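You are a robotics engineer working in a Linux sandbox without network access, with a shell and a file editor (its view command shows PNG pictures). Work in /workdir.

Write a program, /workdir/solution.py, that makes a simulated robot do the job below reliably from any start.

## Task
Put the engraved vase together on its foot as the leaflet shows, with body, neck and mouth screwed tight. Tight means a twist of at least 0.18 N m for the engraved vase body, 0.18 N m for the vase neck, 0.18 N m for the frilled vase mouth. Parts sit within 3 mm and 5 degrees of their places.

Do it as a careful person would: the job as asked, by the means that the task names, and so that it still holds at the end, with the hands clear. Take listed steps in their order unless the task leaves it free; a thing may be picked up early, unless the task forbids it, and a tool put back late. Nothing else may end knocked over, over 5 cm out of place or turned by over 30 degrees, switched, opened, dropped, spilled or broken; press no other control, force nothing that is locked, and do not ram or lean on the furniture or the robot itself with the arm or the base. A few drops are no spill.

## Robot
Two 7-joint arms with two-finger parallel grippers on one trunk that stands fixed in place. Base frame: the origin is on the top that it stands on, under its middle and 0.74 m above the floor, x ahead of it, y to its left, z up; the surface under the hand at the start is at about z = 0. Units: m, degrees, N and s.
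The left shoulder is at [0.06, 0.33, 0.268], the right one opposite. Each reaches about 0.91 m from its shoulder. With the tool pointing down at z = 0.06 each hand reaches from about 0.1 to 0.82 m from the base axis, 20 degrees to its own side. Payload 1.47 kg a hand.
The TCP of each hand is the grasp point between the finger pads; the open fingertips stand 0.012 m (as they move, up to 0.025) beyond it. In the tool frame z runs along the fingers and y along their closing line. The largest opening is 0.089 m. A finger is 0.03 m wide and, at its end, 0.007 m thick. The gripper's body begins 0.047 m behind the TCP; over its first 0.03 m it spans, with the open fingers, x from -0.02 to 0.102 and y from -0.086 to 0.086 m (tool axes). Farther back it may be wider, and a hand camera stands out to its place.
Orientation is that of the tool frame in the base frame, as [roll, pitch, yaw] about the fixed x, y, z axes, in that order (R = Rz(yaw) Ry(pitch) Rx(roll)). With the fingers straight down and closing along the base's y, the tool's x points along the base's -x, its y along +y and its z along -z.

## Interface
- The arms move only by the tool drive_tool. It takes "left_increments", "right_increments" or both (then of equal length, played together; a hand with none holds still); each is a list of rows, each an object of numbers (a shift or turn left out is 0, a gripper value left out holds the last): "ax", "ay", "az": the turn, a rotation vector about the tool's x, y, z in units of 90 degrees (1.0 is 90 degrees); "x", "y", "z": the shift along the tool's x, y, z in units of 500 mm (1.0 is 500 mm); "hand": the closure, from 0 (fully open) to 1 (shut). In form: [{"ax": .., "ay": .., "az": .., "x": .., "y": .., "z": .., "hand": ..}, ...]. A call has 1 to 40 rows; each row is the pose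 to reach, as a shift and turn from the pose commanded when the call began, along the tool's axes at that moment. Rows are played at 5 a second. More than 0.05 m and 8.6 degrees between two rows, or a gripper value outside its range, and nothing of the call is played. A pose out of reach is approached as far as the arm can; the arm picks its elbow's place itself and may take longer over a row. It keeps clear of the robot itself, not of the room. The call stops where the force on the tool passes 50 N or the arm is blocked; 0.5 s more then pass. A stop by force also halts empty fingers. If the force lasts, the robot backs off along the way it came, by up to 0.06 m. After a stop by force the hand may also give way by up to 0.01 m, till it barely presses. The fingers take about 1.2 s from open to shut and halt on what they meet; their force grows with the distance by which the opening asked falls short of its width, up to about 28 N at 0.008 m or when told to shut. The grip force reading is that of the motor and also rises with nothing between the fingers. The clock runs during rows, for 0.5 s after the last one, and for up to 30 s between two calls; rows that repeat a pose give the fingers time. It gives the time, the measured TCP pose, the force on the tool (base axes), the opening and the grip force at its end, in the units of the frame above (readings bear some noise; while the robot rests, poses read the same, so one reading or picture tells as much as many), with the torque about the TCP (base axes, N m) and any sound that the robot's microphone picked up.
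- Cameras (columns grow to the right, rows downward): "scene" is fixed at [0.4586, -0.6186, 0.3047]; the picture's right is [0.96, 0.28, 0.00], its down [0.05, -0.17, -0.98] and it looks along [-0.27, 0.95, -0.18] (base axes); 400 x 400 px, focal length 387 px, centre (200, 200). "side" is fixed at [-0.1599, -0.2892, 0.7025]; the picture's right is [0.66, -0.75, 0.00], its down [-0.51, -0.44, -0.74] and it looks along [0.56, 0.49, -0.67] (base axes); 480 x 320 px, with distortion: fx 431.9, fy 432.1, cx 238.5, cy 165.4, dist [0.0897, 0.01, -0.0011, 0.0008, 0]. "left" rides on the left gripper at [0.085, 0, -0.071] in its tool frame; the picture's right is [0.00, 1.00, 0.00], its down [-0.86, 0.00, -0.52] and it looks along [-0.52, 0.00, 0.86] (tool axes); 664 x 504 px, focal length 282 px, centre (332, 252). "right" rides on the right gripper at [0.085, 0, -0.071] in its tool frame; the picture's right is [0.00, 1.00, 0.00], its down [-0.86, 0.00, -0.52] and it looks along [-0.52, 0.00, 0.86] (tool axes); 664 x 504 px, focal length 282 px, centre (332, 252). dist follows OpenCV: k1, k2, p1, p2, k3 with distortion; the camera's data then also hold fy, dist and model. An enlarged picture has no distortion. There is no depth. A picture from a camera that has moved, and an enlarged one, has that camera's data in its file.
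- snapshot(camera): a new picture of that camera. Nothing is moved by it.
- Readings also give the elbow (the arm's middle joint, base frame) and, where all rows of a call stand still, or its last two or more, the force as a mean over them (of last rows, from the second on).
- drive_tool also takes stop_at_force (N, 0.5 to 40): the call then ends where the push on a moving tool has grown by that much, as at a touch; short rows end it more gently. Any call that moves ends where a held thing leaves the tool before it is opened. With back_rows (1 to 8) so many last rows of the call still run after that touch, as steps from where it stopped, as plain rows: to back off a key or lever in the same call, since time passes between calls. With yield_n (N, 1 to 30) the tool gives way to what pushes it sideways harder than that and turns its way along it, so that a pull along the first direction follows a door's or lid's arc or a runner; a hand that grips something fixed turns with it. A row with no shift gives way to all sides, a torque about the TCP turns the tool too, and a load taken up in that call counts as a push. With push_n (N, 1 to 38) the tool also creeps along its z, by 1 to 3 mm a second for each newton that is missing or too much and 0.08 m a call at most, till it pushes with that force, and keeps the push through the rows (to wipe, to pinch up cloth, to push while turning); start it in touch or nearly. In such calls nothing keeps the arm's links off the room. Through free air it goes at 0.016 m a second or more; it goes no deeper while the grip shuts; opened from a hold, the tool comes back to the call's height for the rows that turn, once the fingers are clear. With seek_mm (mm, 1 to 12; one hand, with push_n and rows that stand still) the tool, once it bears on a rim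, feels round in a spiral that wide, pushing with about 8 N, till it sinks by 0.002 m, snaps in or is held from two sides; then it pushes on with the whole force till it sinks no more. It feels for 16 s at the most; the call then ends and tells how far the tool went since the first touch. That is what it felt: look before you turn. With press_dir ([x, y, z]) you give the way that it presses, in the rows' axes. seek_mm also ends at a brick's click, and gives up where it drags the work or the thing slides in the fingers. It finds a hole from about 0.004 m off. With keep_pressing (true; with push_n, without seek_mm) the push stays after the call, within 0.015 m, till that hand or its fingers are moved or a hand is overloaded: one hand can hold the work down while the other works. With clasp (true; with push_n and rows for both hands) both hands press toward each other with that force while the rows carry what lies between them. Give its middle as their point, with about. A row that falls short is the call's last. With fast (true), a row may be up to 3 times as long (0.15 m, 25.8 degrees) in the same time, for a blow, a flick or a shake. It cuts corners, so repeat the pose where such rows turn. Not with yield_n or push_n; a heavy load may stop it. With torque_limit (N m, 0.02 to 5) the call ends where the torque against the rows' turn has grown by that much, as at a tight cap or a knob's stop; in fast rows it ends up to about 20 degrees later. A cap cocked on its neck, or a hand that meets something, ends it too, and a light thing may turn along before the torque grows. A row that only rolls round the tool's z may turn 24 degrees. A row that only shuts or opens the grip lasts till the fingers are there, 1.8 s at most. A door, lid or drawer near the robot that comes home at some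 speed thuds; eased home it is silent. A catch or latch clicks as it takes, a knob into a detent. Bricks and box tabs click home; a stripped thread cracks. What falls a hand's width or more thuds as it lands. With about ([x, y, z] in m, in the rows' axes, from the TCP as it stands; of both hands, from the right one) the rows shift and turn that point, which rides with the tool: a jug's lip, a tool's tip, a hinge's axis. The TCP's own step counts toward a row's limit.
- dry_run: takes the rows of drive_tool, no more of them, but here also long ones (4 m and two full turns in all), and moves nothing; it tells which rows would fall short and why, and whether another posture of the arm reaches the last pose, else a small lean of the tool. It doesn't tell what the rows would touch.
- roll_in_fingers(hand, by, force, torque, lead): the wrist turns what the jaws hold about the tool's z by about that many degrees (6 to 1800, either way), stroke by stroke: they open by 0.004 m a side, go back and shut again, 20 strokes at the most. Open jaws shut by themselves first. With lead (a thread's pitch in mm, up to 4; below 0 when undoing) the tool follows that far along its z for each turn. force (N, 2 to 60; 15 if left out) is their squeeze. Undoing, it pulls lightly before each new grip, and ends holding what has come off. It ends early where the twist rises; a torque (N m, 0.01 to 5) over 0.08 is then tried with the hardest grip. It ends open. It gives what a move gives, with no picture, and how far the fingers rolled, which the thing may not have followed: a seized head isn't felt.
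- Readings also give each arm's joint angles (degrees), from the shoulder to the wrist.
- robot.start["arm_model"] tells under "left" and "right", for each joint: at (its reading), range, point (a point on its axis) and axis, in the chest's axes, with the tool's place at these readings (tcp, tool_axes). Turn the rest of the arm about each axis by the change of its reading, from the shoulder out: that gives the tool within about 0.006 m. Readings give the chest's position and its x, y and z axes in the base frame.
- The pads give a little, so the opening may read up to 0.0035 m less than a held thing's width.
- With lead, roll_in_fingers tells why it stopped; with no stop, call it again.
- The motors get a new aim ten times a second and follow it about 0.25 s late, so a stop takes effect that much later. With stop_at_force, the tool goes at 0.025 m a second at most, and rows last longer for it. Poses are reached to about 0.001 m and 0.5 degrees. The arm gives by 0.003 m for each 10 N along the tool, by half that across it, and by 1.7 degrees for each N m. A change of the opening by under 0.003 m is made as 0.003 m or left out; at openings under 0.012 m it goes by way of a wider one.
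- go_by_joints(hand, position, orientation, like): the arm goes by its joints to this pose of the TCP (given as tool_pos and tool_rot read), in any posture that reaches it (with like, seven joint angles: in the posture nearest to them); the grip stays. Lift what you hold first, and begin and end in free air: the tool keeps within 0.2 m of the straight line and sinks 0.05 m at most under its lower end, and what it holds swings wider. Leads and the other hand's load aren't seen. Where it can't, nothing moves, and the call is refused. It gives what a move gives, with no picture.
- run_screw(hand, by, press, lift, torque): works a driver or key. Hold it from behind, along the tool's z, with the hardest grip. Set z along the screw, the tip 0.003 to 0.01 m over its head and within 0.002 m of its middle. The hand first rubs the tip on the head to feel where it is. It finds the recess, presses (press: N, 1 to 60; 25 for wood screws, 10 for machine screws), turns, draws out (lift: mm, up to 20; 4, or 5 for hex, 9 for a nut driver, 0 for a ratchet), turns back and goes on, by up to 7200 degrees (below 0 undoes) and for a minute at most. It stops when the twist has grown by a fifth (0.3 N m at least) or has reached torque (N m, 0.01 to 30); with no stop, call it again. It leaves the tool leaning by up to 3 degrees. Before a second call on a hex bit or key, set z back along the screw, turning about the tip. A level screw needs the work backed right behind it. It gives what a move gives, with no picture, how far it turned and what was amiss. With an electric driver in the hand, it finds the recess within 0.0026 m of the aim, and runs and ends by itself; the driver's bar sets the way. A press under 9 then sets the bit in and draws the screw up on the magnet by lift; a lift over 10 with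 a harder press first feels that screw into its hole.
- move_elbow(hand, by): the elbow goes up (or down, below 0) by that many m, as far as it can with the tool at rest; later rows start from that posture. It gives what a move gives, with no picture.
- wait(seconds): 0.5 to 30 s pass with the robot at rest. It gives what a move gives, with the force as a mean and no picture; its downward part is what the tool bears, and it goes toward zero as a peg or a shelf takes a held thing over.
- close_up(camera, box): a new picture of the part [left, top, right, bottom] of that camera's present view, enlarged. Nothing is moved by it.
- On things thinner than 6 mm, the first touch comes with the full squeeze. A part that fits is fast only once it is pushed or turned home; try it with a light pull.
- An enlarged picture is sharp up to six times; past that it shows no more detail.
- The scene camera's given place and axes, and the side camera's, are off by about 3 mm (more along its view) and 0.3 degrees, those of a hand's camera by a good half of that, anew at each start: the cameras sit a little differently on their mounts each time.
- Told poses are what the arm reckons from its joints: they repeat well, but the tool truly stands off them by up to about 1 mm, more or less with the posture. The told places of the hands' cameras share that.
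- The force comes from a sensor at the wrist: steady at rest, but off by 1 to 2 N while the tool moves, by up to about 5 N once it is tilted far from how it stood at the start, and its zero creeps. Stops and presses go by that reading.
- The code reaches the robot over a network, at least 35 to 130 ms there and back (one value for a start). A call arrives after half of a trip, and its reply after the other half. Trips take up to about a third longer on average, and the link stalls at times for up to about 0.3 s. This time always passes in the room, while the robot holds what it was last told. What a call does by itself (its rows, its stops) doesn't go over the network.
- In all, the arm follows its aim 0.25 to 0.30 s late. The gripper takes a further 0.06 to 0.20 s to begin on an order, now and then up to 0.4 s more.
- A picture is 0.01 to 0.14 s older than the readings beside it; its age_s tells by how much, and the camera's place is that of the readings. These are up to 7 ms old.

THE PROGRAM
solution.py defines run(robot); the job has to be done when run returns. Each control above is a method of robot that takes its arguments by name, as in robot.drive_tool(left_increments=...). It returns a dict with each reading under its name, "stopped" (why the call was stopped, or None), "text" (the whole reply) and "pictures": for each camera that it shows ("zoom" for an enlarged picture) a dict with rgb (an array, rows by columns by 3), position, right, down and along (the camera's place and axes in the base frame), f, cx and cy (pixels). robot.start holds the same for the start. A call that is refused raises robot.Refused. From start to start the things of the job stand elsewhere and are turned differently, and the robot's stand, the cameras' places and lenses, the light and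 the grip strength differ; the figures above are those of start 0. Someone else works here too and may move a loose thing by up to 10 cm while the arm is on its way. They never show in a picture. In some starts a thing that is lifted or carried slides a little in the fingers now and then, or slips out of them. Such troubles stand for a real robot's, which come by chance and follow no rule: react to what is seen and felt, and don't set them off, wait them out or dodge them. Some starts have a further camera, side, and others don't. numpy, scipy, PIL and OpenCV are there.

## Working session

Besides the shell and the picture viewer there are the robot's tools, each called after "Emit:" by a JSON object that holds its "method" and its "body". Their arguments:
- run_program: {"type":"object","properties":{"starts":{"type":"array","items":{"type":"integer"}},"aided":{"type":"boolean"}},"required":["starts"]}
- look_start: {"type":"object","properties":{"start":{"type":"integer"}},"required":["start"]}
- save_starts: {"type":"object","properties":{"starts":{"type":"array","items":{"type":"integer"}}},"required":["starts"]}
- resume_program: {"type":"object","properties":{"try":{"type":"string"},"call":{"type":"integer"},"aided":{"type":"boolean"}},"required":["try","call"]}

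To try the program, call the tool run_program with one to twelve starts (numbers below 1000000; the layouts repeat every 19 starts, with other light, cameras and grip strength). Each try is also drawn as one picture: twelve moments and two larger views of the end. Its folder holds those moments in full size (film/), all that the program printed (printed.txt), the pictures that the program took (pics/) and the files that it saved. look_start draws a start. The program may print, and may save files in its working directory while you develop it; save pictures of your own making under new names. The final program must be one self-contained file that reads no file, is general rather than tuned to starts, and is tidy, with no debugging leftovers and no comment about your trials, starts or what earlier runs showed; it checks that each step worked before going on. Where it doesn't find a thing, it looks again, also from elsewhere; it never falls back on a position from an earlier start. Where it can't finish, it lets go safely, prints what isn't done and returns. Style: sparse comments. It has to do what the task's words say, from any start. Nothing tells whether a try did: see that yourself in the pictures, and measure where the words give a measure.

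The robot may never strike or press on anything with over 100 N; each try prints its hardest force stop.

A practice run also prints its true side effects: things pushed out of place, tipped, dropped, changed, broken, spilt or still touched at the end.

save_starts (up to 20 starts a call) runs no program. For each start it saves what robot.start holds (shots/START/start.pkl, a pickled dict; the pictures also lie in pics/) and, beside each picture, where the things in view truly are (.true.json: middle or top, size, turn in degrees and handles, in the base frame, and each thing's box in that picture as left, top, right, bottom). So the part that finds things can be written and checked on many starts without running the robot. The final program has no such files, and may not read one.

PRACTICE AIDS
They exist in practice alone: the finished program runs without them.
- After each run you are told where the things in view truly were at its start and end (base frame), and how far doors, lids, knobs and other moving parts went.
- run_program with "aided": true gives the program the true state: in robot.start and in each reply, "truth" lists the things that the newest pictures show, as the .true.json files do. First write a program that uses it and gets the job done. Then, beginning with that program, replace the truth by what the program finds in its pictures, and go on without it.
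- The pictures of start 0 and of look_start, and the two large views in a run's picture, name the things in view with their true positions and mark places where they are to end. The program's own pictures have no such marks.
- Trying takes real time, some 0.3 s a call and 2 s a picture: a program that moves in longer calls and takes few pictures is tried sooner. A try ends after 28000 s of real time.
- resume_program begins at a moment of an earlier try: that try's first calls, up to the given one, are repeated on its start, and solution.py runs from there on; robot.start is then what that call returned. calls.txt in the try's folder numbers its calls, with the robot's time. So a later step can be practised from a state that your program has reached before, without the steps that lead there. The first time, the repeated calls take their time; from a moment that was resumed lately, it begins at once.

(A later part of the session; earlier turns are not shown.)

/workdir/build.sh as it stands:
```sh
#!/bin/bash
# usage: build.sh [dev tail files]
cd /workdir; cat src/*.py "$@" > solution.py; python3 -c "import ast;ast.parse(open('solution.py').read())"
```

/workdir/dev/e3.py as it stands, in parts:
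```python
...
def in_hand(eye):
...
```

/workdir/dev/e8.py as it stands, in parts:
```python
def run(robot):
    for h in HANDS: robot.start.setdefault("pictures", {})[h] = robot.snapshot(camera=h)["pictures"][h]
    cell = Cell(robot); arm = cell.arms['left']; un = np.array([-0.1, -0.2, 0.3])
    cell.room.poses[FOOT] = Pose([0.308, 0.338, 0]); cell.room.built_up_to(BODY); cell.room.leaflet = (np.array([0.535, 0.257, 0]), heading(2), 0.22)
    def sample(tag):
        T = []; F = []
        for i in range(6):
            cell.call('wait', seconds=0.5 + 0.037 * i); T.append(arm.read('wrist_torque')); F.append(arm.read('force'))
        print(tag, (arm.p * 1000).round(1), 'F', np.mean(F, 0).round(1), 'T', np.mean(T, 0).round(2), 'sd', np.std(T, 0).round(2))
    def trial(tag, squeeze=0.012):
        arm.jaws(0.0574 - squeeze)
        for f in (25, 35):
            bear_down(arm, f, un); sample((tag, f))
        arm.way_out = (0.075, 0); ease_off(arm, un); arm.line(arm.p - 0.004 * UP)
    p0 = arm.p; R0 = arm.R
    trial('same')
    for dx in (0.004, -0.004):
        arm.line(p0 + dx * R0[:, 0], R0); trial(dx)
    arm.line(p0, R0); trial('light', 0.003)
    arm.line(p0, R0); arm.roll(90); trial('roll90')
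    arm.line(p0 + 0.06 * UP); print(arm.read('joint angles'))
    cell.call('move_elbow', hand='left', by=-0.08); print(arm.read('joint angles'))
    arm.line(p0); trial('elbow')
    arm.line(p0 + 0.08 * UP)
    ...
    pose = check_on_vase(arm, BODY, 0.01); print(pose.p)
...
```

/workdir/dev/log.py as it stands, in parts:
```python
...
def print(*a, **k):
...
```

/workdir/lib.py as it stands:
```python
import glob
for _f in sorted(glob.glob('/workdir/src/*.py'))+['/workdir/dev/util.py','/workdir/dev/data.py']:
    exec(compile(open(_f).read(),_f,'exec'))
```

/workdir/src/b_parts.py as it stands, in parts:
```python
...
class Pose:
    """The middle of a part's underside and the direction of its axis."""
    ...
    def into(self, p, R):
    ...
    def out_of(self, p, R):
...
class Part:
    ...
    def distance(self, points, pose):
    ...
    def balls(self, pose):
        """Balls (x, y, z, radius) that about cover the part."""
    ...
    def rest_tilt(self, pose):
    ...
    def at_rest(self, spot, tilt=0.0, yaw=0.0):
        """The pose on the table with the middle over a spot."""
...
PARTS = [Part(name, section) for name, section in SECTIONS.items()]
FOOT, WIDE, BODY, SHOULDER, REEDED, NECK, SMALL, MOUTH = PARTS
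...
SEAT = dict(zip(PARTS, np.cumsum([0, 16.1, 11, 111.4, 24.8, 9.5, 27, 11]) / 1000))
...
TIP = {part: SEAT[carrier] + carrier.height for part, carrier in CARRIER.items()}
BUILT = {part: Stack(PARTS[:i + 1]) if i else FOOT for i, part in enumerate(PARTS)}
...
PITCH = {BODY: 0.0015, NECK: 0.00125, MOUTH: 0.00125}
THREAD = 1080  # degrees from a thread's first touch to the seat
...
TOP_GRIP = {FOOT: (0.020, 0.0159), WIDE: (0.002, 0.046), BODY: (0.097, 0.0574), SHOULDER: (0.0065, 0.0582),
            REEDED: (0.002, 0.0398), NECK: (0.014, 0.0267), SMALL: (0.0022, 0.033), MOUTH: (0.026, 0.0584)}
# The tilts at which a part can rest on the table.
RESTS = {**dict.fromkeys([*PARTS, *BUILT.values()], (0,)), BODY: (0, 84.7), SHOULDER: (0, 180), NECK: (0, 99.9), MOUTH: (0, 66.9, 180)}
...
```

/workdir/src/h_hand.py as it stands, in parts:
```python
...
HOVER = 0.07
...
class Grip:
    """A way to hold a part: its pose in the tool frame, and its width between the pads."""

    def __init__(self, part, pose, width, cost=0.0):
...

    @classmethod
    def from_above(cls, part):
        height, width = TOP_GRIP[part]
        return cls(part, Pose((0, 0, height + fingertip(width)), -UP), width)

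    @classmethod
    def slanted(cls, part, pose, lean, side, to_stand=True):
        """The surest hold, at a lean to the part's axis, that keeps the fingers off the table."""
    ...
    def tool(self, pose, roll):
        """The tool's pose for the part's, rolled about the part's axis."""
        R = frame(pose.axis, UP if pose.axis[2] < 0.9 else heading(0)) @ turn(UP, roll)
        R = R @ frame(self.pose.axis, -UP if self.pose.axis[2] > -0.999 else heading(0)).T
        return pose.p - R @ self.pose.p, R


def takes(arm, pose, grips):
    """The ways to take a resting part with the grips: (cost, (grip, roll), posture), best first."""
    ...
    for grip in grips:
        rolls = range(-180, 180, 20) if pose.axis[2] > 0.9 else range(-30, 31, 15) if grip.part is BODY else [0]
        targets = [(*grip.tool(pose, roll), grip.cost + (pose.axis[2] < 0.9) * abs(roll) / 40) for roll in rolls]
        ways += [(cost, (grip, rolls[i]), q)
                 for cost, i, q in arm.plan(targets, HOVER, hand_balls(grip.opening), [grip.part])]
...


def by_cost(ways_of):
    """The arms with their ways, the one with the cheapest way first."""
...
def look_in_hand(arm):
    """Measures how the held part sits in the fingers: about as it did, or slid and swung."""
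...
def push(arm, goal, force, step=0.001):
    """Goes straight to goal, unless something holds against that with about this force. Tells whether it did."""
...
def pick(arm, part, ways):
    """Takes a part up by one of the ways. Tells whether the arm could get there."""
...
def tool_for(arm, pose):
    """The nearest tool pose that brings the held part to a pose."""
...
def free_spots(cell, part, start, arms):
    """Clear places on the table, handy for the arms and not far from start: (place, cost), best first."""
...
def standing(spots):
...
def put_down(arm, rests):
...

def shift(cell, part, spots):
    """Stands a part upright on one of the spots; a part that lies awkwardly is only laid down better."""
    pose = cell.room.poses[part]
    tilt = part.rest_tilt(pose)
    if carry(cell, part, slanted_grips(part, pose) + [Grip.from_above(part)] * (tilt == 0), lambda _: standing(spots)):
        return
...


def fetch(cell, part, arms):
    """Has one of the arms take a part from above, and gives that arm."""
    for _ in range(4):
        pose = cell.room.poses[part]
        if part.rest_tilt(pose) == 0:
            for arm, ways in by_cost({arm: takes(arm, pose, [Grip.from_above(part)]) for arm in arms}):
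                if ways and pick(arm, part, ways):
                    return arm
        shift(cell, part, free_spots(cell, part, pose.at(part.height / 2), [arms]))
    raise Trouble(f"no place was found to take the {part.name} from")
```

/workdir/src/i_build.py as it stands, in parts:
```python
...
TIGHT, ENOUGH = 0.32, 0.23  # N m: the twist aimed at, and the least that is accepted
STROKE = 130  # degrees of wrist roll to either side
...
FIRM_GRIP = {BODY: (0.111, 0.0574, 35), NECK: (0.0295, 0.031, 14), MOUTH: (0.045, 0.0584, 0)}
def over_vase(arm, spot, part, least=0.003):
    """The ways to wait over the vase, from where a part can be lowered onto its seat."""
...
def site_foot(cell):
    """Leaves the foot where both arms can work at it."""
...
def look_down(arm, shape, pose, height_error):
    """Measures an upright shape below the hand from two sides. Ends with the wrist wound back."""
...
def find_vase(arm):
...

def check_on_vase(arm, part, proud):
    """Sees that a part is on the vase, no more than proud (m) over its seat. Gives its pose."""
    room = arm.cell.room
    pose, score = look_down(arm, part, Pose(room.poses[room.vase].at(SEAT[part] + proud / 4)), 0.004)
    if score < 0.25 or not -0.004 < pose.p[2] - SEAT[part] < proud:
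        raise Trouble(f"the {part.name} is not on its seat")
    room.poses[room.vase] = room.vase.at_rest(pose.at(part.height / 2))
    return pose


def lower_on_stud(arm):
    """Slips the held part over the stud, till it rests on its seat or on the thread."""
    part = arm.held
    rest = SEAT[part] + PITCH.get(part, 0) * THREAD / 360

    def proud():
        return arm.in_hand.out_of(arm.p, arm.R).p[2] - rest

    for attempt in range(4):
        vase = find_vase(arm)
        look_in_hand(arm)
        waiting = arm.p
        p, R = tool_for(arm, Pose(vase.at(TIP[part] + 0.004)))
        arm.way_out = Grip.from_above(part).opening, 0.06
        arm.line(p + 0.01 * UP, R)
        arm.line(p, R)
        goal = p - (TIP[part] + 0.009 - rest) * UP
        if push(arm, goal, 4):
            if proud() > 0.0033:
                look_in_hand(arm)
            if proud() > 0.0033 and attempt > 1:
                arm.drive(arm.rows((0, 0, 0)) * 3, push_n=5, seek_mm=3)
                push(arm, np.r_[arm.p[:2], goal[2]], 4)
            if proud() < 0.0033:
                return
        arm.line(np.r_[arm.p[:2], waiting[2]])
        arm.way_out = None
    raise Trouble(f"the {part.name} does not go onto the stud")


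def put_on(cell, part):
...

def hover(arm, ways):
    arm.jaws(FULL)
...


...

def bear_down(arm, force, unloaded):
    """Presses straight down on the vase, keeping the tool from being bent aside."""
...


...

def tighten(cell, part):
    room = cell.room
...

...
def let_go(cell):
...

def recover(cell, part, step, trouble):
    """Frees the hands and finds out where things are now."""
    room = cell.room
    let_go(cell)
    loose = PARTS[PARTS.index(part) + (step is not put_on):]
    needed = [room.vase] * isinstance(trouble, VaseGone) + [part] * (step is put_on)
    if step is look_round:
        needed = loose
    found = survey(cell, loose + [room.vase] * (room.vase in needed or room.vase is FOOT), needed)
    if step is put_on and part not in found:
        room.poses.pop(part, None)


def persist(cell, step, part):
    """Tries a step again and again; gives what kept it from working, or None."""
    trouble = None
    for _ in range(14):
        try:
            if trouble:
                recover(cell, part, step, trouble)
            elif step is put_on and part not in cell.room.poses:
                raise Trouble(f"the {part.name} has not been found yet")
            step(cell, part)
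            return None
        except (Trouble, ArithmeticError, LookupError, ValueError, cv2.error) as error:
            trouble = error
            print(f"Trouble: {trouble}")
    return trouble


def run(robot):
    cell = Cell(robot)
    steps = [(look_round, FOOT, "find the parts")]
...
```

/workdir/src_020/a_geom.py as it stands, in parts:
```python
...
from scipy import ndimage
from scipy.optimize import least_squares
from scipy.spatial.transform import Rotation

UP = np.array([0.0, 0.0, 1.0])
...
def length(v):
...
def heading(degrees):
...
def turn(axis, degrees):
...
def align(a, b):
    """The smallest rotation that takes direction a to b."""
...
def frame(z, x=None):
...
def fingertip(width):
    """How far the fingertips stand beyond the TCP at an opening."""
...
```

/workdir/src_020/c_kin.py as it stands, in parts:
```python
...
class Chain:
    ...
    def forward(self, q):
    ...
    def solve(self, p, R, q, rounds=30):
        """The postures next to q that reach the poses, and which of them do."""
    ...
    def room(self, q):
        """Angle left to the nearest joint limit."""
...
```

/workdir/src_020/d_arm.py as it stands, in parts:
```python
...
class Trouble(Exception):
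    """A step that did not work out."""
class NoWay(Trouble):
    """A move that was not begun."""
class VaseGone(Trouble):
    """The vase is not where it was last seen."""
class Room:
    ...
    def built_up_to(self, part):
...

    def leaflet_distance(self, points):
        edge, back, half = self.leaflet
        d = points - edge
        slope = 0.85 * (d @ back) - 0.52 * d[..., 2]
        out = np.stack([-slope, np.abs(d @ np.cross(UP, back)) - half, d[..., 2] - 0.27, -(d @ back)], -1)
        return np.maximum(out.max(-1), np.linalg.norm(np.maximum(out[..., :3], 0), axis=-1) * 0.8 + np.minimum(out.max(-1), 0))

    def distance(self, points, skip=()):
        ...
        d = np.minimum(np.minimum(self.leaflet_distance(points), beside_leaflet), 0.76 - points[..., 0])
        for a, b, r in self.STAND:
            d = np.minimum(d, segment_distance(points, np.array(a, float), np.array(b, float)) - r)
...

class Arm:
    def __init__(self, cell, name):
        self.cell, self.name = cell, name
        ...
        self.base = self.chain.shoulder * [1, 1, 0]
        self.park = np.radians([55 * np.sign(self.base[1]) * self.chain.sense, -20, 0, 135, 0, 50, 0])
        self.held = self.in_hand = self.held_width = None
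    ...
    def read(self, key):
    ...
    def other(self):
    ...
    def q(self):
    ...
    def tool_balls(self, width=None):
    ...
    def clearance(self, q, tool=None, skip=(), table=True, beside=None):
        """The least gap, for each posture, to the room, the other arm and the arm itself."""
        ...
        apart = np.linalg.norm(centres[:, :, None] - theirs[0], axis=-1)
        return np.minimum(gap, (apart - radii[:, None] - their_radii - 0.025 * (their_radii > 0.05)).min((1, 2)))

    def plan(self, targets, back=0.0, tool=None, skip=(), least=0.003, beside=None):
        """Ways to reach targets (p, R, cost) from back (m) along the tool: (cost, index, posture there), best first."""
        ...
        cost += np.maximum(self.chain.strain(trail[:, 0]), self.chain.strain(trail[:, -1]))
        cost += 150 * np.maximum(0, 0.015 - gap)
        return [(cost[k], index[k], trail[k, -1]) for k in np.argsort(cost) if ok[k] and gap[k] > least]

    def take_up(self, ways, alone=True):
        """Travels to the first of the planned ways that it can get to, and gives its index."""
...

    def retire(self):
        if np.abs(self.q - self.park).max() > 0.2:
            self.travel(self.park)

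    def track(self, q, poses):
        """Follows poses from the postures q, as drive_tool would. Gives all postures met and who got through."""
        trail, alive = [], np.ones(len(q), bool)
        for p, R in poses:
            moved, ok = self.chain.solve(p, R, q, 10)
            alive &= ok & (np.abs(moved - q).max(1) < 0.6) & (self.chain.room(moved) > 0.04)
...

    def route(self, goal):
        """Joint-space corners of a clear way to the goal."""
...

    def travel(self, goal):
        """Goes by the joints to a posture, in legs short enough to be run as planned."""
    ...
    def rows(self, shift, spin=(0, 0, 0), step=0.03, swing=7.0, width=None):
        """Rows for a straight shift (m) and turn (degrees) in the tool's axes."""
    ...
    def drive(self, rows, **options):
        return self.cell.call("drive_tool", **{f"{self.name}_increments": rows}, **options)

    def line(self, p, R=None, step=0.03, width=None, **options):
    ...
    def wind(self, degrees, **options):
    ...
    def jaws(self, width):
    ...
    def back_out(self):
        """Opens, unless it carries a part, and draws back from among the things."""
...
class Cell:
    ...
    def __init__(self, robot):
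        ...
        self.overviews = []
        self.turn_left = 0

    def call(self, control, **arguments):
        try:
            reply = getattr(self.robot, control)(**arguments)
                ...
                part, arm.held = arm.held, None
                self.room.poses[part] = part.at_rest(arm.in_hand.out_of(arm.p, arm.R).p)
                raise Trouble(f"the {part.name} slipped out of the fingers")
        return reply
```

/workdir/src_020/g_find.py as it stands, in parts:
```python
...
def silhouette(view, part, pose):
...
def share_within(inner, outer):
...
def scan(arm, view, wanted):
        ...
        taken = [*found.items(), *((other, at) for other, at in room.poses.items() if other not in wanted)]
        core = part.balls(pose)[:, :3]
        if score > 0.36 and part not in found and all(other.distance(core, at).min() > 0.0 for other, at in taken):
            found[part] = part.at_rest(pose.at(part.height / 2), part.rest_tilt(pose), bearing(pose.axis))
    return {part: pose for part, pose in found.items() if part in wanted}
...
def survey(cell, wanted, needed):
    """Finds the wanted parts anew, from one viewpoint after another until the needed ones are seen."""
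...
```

```bash
cd /workdir && cp -r src src_021 && python3 - <<'E'
import re
def sub(path, old, new, count=1):
    s=open(path).read(); assert old in s, (path, old); open(path,'w').write(s.replace(old,new,count))
def block(path, start, end, new):
    s=open(path).read(); i=s.index(start); j=s.index(end,i) if end else len(s); open(path,'w').write(s[:i]+new+s[j:])
sub('src/a_geom.py','from scipy.optimize import least_squares\n','from scipy.sparse.csgraph import dijkstra\n')
D='src/d_arm.py'
block(D,'        edge, back, half = self.leaflet\n        beside_leaflet','        for a, b, r in self.STAND','''        edge, back, half = self.leaflet
        x, y, z = np.moveaxis(points, -1, 0)
        beside_leaflet = np.max([0.59 - x, z - 0.45, half + 0.05 - np.abs((points - edge) @ np.cross(UP, back))], 0)
        shelf = np.max([0.58 - x, y - 0.08, (1.23 - x - z) / np.sqrt(2)], 0)
        d = np.min([self.leaflet_distance(points), beside_leaflet, shelf, 0.74 - x], 0)
''')
sub(D,'np.radians([55 * np.sign(self.base[1]) * self.chain.sense, -20, 0, 135, 0, 50, 0])','np.radians([60 * np.sign(self.base[1]) * self.chain.sense, -12, 0, 128, 0, 62, 0])')
sub(D,'''- their_radii - 0.025 * (their_radii > 0.05)).min((1, 2)))''','''- their_radii - BERTH).min((1, 2)))''')
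sub(D,'''class Arm:
''','''# Extra room kept from each ball of the other arm, and what a turn of each joint counts on a route.
BERTH = np.r_[[0.045] * 4, [0.025] * 6, 0, 0.025, 0, 0, 0, 0, 0.025, 0, 0]
EFFORT = np.array([1.0, 1.3, 0.8, 1.0, 0.7, 0.7, 0.25])


class Arm:
''')
sub(D,'''        cost += 150 * np.maximum(0, 0.015 - gap)
''','''        cost += 150 * np.maximum(0, 0.015 - gap) + self.cell.whim * self.cell.random.random(len(targets))[index]
''')
block(D,'    def retire(self):','    def track(','''    def retire(self):
        if np.abs(self.q - self.park).max() > 0.2:
            try:
                self.travel(self.park)
            except NoWay:
                self.other.travel(self.other.park)
                self.travel(self.park)

''')
block(D,'    def route(self, goal):','    def travel(','''    def perches(self, q):
        """Postures with the tool raised and drawn back from where it is at q."""
        p, R = (v[0] for v in self.chain.forward(q)[:2])
        spots = np.array([p + up * UP - back * R[:, 2] for up in (0.04, 0.10, 0.17) for back in (0, 0.06)])
        found, ok = self.chain.solve(spots, R, np.tile(q, (len(spots), 1)))
        return found[ok]

    def route(self, goal):
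        """Joint-space corners of a short, clear way to the goal."""
        start, random, tool = self.q, self.cell.random, self.tool_balls()

        def gaps(qs):
            centres, radii = self.chain.balls(qs, tool)
            return np.c_[self.clearance(qs, tool), (centres[:, 12:, 2] - radii[12:]).min(1) - 0.04]

        ends = gaps(np.array([start, goal]))

        def clear(qs):
            need = [gap - 0.002 + 0.05 * np.abs((qs - q) * EFFORT).max(1, keepdims=True) for q, gap in zip((start, goal), ends)]
            return (gaps(qs) >= np.minimum(0.03, np.minimum(*need))).all(1)

        nodes = anchors = np.vstack([start, goal, self.perches(start), self.perches(goal)])
        tested = {}
        for spread in (0.05, 0.15, 0.3, 0.5, 0.7):
            a, b = anchors[random.integers(len(anchors), size=(2, 90))]
            share = np.clip(random.random((90, 1)) + random.normal(0, 0.25, (90, 7)), 0, 1)
            extra = np.clip(a + share * (b - a) + random.normal(0, spread, (90, 7)), *(self.chain.limits + [0.06, -0.06]).T)
            nodes = np.vstack([nodes, extra[clear(extra)]])
            cost = np.linalg.norm((nodes[:, None] - nodes) * EFFORT, axis=-1)
            cost = cost + 0.15 * cost ** 2 + 0.12
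            cost[len(anchors):] += 0.25
            for (i, j), ok in tested.items():
                cost[i, j], cost[j, i] = ok * cost[i, j], ok * cost[j, i]
            cost[0, 1] *= 0.01
            for _ in range(150):
                before = dijkstra(cost, indices=0, return_predecessors=True)[1]
                way = [1]
                while way[-1] > 0:
                    way.append(before[way[-1]])
                if way[-1] < 0:
                    break
                for i, j in map(sorted, zip(way, way[1:])):
                    if (i, j) not in tested:
                        steps = 2 + int(np.abs(nodes[j] - nodes[i]).max() / 0.04)
                        tested[i, j] = clear(np.linspace(nodes[i], nodes[j], steps)).all()
                    if not tested[i, j]:
                        cost[i, j] = cost[j, i] = 0
                        break
                else:
                    return nodes[way[-2::-1]]
        raise NoWay(f"no clear way for the {self.name} arm")

''')
sub(D,'''        return self.cell.call("drive_tool", **{f"{self.name}_increments": rows}, **options)
''','''        reply = self.cell.call("drive_tool", **{f"{self.name}_increments": rows}, **options)
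        if "out of reach" in reply["text"] and len(rows) > 1:
            raise Trouble(f"the {self.name} arm fell short of a pose")
        return reply
''')
sub(D,'''        self.turn_left = 0
''','''        self.turn_left = 0
        self.random = np.random.default_rng(0)
        self.whim = 0.0  # grows with each failure, so that other ways get tried
''')
sub(D,'''                self.room.poses[part] = part.at_rest(arm.in_hand.out_of(arm.p, arm.R).p)
''','''                self.room.lose(part, arm.in_hand.out_of(arm.p, arm.R).p)
''')
sub(D,'''    def leaflet_distance(''','''    def lose(self, part, point):
        """Notes where a part that fell from a point is likely to be."""
        if part is not FOOT and length((point - self.poses[self.vase].p)[:2]) < 0.03:
            self.built_up_to(part)
        else:
            self.poses[part] = part.at_rest(point)

    def leaflet_distance(''')
E
grep -n "least_squares" src/*.py; grep -h "out of reach" runs/020_start0/log.txt | cut -c1-400
```

```text
   96.7 #62          . r drive n1 d=[ -9.9   0.  -17.4] az=0.0  -> [122.5 245.1  40.5] [179.9, 29.7, -40.0] j7=69 F=[-0.5, -1.3, -1.5] T=[0.19, -0.04, -0.09] w=45.6 g=27.8  ["right hand out of reach, approached as far as the arm can: row 1 (row 1: the arm would meet the robot's body; short by 0.009 m and 0.0 degrees)"]
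```

```bash
cd /workdir && cat > dev/ed.py <<'E'
def sub(path, old, new, count=1):
    s=open(path).read(); assert old in s, (path, old); open(path,'w').write(s.replace(old,new,count))
def block(path, start, end, new):
    s=open(path).read(); i=s.index(start); j=s.index(end,i) if end else len(s); open(path,'w').write(s[:i]+new+s[j:])
A,B,C,D,E_,F,G,H,I=[f'/workdir/src/{n}.py' for n in 'a_geom b_parts c_kin d_arm e_view f_eye g_find h_hand i_build'.split()]
E
python3 - <<'E'
import sys; sys.path.insert(0,'/workdir/dev')
from ed import *
sub(D,'''        reply = self.cell.call("drive_tool", **{f"{self.name}_increments": rows}, **options)
        if "out of reach" in reply["text"] and len(rows) > 1:
            raise Trouble(f"the {self.name} arm fell short of a pose")
        return reply
''','''        return self.cell.call("drive_tool", **{f"{self.name}_increments": rows}, **options)
''')
# --- grips
sub(H,'''        R = frame(pose.axis, UP if pose.axis[2] < 0.9 else heading(0)) @ turn(UP, roll)
        R = R @ frame(self.pose.axis, -UP if self.pose.axis[2] > -0.999 else heading(0)).T
''','''        R = frame(pose.axis, UP if abs(pose.axis[2]) < 0.9 else heading(0)) @ turn(UP, roll)
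        R = R @ frame(self.pose.axis, -UP if abs(self.pose.axis[2]) < 0.99 else heading(0)).T
''')
sub(H,'''    @classmethod
    def slanted(''','''    @classmethod
    def from_below(cls, part):
        height, width = BOTTOM_GRIP[part]
        return cls(part, Pose((0, 0, fingertip(width) - height), UP), width)

    @classmethod
    def slanted(''')
sub(H,'''        rolls = range(-180, 180, 20) if pose.axis[2] > 0.9 else range(-30, 31, 15) if grip.part is BODY else [0]
        targets = [(*grip.tool(pose, roll), grip.cost + (pose.axis[2] < 0.9) * abs(roll) / 40) for roll in rolls]
''','''        rolls = range(-180, 180, 20) if abs(pose.axis[2]) > 0.9 else [0]
        targets = [(*grip.tool(pose, roll), grip.cost) for roll in rolls]
''')
sub(B,'''# The tilts at which''','''BOTTOM_GRIP = {SHOULDER: (0.016, 0.0582), MOUTH: (0.011, 0.0251)}
# The tilts at which''')
sub(H,'''def shift(cell, part, spots):
    """Stands a part upright on one of the spots; a part that lies awkwardly is only laid down better."""
    pose = cell.room.poses[part]
    tilt = part.rest_tilt(pose)
''','''def hand_over(giver):
    """Passes a part that is held from below to the other hand, which takes it from above."""
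    part, taker = giver.held, giver.other
    held, grip = Grip(part, giver.in_hand, giver.held_width), Grip.from_above(part)
    meeting = Pose((0.33, 0, 0.16), taker.base - giver.base)
    giver.take_up(giver.plan([(*held.tool(meeting, 0), 0)]))
    look_in_hand(giver)
    pose = giver.in_hand.out_of(giver.p, giver.R)
    targets = [(*grip.tool(pose, roll), 0) for roll in (90, -90)]
    taker.jaws(grip.opening)
    p, R, _ = targets[taker.take_up(taker.plan(targets, HOVER + 0.03, beside=giver.q, least=-0.02), alone=False)]
    taker.way_out = grip.opening, HOVER + 0.03
    push(taker, p, 4, 0.004)
    if length(taker.p - p) > 0.003 or not -0.006 < taker.jaws(grip.width - 0.012) - grip.width < 0.008:
        raise Trouble(f"the {part.name} could not be handed over")
    taker.held, taker.in_hand, taker.held_width = part, pose.into(taker.p, taker.R), taker.width
    giver.held, giver.way_out = None, (held.opening, HOVER)
    giver.back_out()
    taker.back_out()
    look_in_hand(taker)


def shift(cell, part, spots):
    """Stands a part upright on one of the spots; a part that lies awkwardly is only laid down better."""
    pose = cell.room.poses[part]
    tilt = part.rest_tilt(pose)
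    if tilt > 170:
        for arm, ways in by_cost({arm: takes(arm, pose, [Grip.from_below(part)]) for arm in cell.arms.values()}):
            if ways and pick(arm, part, ways):
                hand_over(arm)
                return put_down(arm.other, standing(free_spots(cell, part, arm.other.p, [[arm.other]])))
''')
block(H,'def fetch(cell, part, arms):',None,'''def fetch(cell, part, arms):
    """Has one of the arms, each given with a cost, take a part from above. Gives that arm."""
    for _ in range(4):
        pose = cell.room.poses[part]
        if part.rest_tilt(pose) == 0:
            options = {arm: takes(arm, pose, [Grip.from_above(part, cost)]) for arm, cost in arms.items()}
            for arm, ways in by_cost(options):
                if ways and pick(arm, part, ways):
                    return arm
        shift(cell, part, free_spots(cell, part, pose.at(part.height / 2), [arms]))
    raise Trouble(f"no place was found to take the {part.name} from")
''')
sub(H,'''    def from_above(cls, part):
        height, width = TOP_GRIP[part]
        return cls(part, Pose((0, 0, height + fingertip(width)), -UP), width)''','''    def from_above(cls, part, cost=0.0):
        height, width = TOP_GRIP[part]
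        return cls(part, Pose((0, 0, height + fingertip(width)), -UP), width, cost)''')
# --- scan veto
sub(G,'''        core = part.balls(pose)[:, :3]
        if score > 0.36 and part not in found and all(other.distance(core, at).min() > 0.0 for other, at in taken):
''','''        core, shape = part.balls(pose)[:, :3], silhouette(view, part, pose)
        if score > 0.36 and part not in found and all(
                other.distance(core, at).min() > 0 and share_within(shape, silhouette(view, other, at)) < 0.4
                for other, at in taken):
''')
# --- build
block(I,'def check_on_vase(','def hover(','''def check_on_vase(arm, part, proud):
    """Sees that a part is on the vase, no more than proud (m) over its seat. Gives its pose."""
    room = arm.cell.room
    pose, score = look_down(arm, part, Pose(room.poses[room.vase].at(SEAT[part] + proud / 4)), 0.004)
    if score < 0.25 or not -0.004 < pose.p[2] - SEAT[part] < proud:
        raise VaseGone(f"the {part.name} is not on its seat")
    room.poses[room.vase] = room.vase.at_rest(pose.at(part.height / 2))
    return pose


def lower_on_stud(arm):
    """Slips the held part over the stud, till it rests on its seat or on the thread."""
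    part = arm.held

    def entered():
        return TIP[part] - arm.in_hand.out_of(arm.p, arm.R).p[2] > 0.0035

    for attempt in range(4):
        vase = find_vase(arm)
        look_in_hand(arm)
        waiting = arm.p
        p, R = tool_for(arm, Pose(vase.at(TIP[part] + 0.004)))
        arm.way_out = Grip.from_above(part).opening, 0.06
        arm.line(p + 0.01 * UP, R)
        arm.line(p, R)
        lowest = p[2] - (TIP[part] - SEAT[part] + 0.012)
        push(arm, np.r_[p[:2], lowest], 4)
        if not entered():
            look_in_hand(arm)
        if not entered() and attempt > 1:
            arm.drive(arm.rows((0, 0, 0)) * 3, push_n=3, seek_mm=3)
            push(arm, np.r_[arm.p[:2], lowest], 4)
        if entered():
            return
        arm.line(arm.p + 0.008 * UP, step=0.001)
        arm.line(np.r_[arm.p[:2], waiting[2]])
        arm.way_out = None
    raise Trouble(f"the {part.name} does not go onto the stud")


def start_thread(arm, part):
    """Gives a part that was just set on its thread a first turn about its own axis."""
    axis, middle = -arm.in_hand.axis, arm.in_hand.p - arm.in_hand.axis * arm.in_hand.p[2] / arm.in_hand.axis[2]
    arm.drive(arm.rows((0, 0, 0), 2 * STROKE * axis, swing=8.3), push_n=4, about=middle.tolist())
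    arm.cell.turn_left -= 2 * STROKE


def put_on(cell, part):
    room = cell.room
    proud = 0.006 if part in PITCH else 0.0025
    if part is WIDE and room.vase is FOOT:
        site_foot(cell)
    ways = {arm: over_vase(arm, room.poses[room.vase].p, part) for arm in cell.arms.values()}
    if room.vase is BUILT[part]:
        arm = by_cost(ways)[0][0]
        hover(arm, ways[arm])
        try:
            check_on_vase(arm, part, proud)
            room.poses.pop(part, None)
            return
        except VaseGone:
            if part not in room.poses:
                raise
    if part not in room.poses:
        raise Trouble(f"the {part.name} has not been found")
    cell.turn_left = THREAD
    arm = fetch(cell, part, {arm: found[0][0] for arm, found in ways.items() if found})
    room.built_up_to(PARTS[PARTS.index(part) - 1])
    arm.take_up(ways[arm])
    lower_on_stud(arm)
    arm.held = None
    room.built_up_to(part)
    arm.way_out = arm.way_out[0], room.vase.height + 0.045 - arm.p[2]
    if part in PITCH:
        start_thread(arm, part)
    arm.back_out()
    check_on_vase(arm, part, proud)


''')
block(I,'def bear_down(','def tighten(','''def lean(arm, lift, felt, p, z):
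    """A small step up or down under a load, which also takes the tool back to the place p and the direction z."""
    aside = (p - arm.p + 0.0002 * felt) * [1, 1, 0]
    arm.line(arm.p + aside + lift * UP, align(arm.R[:, 2], z) @ arm.R)


def bear_down(arm, force, unloaded):
    """Presses straight down on the vase."""
    p, z = arm.p, arm.R[:, 2]
    for _ in range(20):
        felt = np.array(arm.read("force")) - unloaded
        if felt[2] > force - 2:
            break
        lean(arm, -min(0.0003 * (force - felt[2]), 0.002), felt, p, z)


def ease_off(arm, unloaded):
    """Takes the push off the vase and lets go of it. Gives the place where it was held."""
    p, z = arm.p, arm.R[:, 2]
    for _ in range(12):
        felt = np.array(arm.read("force")) - unloaded
        if felt[2] < 4:
            break
        lean(arm, min(0.0003 * felt[2], 0.003), felt, p, z)
    arm.jaws(arm.way_out[0])
    arm.line(arm.p + 0.004 * UP)
    return p


def take_hold(arm, part, pose, reach, width, roll=-STROKE):
    """Grips a part on the vase with the wrist wound to roll. Gives the force and the twist felt before."""
    arm.wind(roll)
    p = pose.at(reach)
    arm.line(np.r_[p[:2], arm.p[2]], align(arm.R[:, 2], -UP) @ arm.R, width=width + 0.018)
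    arm.way_out = width + 0.018, arm.cell.room.vase.height + 0.045 - p[2]
    push(arm, p, 5, 0.004)
    unloaded = np.array(arm.read("force")), arm.read("wrist_torque")[2]
    if length(arm.p - p) > 0.004 or not -0.006 < arm.jaws(width - 0.012) - width < 0.008:
        raise Trouble(f"the fingers missed the {part.name}")
    return unloaded


def steady(arm):
    """Whether the wrist's torque is free of the chatter that lets the foot creep round."""
    torques = [arm.cell.call("wait", seconds=0.5 + 0.037 * i)[f"{arm.name}_wrist_torque"] for i in range(4)]
    return np.std(torques, axis=0).max() < 0.05


def draw_tight(arm, lead, unloaded):
    """Turns on in small steps till the twist is there, grows no more or the wrist is at its end. Gives the twist."""
    twists = [0.0]
    while twists[-1] < TIGHT and arm.wound < STROKE and sum(twist > 0.13 for twist in twists) < 14:
        degrees = 3.0 if twists[-1] > 0.1 else 6.0
        arm.roll(degrees, 3, lead * degrees)
        twists.append(arm.read("wrist_torque")[2] - unloaded)
    return max(twists) if steady(arm) else 0.0


def screw_home(arm, part, pose):
    """Runs a part down its thread, tightens it, and gives the twist reached."""
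    cell, grip, lead = arm.cell, Grip.from_above(part), PITCH[part] / 360
    reach, width, force = FIRM_GRIP[part]

    def move_on(degrees, p):
        cell.turn_left -= degrees
        return Pose(np.r_[p[:2], max(pose.p[2] - lead * degrees, SEAT[part] - 0.001)])

    spare = -30 if part is BODY else 50
    while cell.turn_left > spare + 5:
        unloaded = take_hold(arm, part, pose, grip.pose.p[2] - 0.003, grip.width)
        degrees = min(cell.turn_left - spare, 2 * STROKE)
        if part is BODY:
            arm.roll(degrees, 15, push_n=6)
        elif arm.roll(degrees, 15, lead * degrees, torque_limit=0.12)["stopped"]:
            cell.turn_left = 0
        pose = move_on(degrees, ease_off(arm, unloaded[0]))
    best = 0.0
    for roll in (-STROKE, -40, -100, 20, -70, -10):
        unloaded = take_hold(arm, part, pose, reach, width, roll)
        bear_down(arm, force, unloaded[0])
        twist = draw_tight(arm, lead, unloaded[1]) if steady(arm) else 0.0
        pose = move_on(arm.wound - roll, ease_off(arm, unloaded[0]))
        if twist >= 0.9 * TIGHT or min(twist, best) >= ENOUGH:
            return max(best, twist)
        best = max(best, twist)
    return best


''')
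block(I,'def recover(','def run(','''def recover(cell, part, step, trouble):
    """Frees the hands and finds out where things are now."""
    room = cell.room
    let_go(cell)
    loose = PARTS[PARTS.index(part) + (step is not put_on):]
    gone = isinstance(trouble, VaseGone)
    needed = [room.vase] * gone + [part] * (step is put_on and (gone or room.vase is not BUILT[part]))
    if step is look_round:
        needed = loose
    found = survey(cell, loose + [room.vase] * (gone or room.vase is FOOT), needed)
    if step is put_on and part in needed and part not in found:
        room.poses.pop(part, None)
        room.built_up_to(part)


def persist(cell, step, part):
    """Tries a step again and again; gives what kept it from working, or None."""
    troubles = []
    while len(troubles) < 16 and sum(isinstance(trouble, VaseGone) for trouble in troubles) < 5:
        cell.whim = min(0.25 * len(troubles), 1.5)
        try:
            if troubles:
                recover(cell, part, step, troubles[-1])
            step(cell, part)
            return None
        except (Trouble, ArithmeticError, LookupError, ValueError, cv2.error) as error:
            troubles.append(error)
            print(f"Trouble: {error}")
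    return troubles[-1]


''')
E
./build.sh
```

```text
(no output)
```

```bash
cd /workdir && wc -l src/*.py && cat build.sh && ls dev runs | head -120
```

```text
   69 src/a_geom.py
  175 src/b_parts.py
  119 src/c_kin.py
  315 src/d_arm.py
  212 src/e_view.py
   61 src/f_eye.py
  162 src/g_find.py
  315 src/h_hand.py
  376 src/i_build.py
 1804 total
#!/bin/bash
# usage: build.sh [dev tail files]
cd /workdir; cat src/*.py "$@" > solution.py; python3 -c "import ast;ast.parse(open('solution.py').read())"
dev:
data.py
e1.py
e2.py
e3.py
e4.py
e5.py
e6.py
e7.py
e8.py
ed.py
hard.py
help.py
log.py
mech.py
p1.py
replay.py
room.py
tri.py
tw2.py
util.py

runs:
002_start0
003_start0
004_start0
005_start0
006_start1
006_start12
007_start1
008_start0
008_start1
008_start2
008_start3
008_start4
008_start5
008_start6
008_start7
008_start8
008_start9
009_start10
009_start11
009_start12
009_start13
009_start14
009_start15
009_start16
009_start17
009_start18
010_start1
011_start1
012_start1
013_start1
014_start1
015_start1
016_start1
017_start1
018_start0
018_start4
019_start0
019_start4
019_start8
020_start0
020_start2
020_start4
021_start1
021_start10
021_start11
021_start12
021_start13
021_start14
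021_start3
021_start5
021_start6
021_start7
021_start8
021_start9
022_start3
022_start9
023_start7
024_start7
025_start7
```

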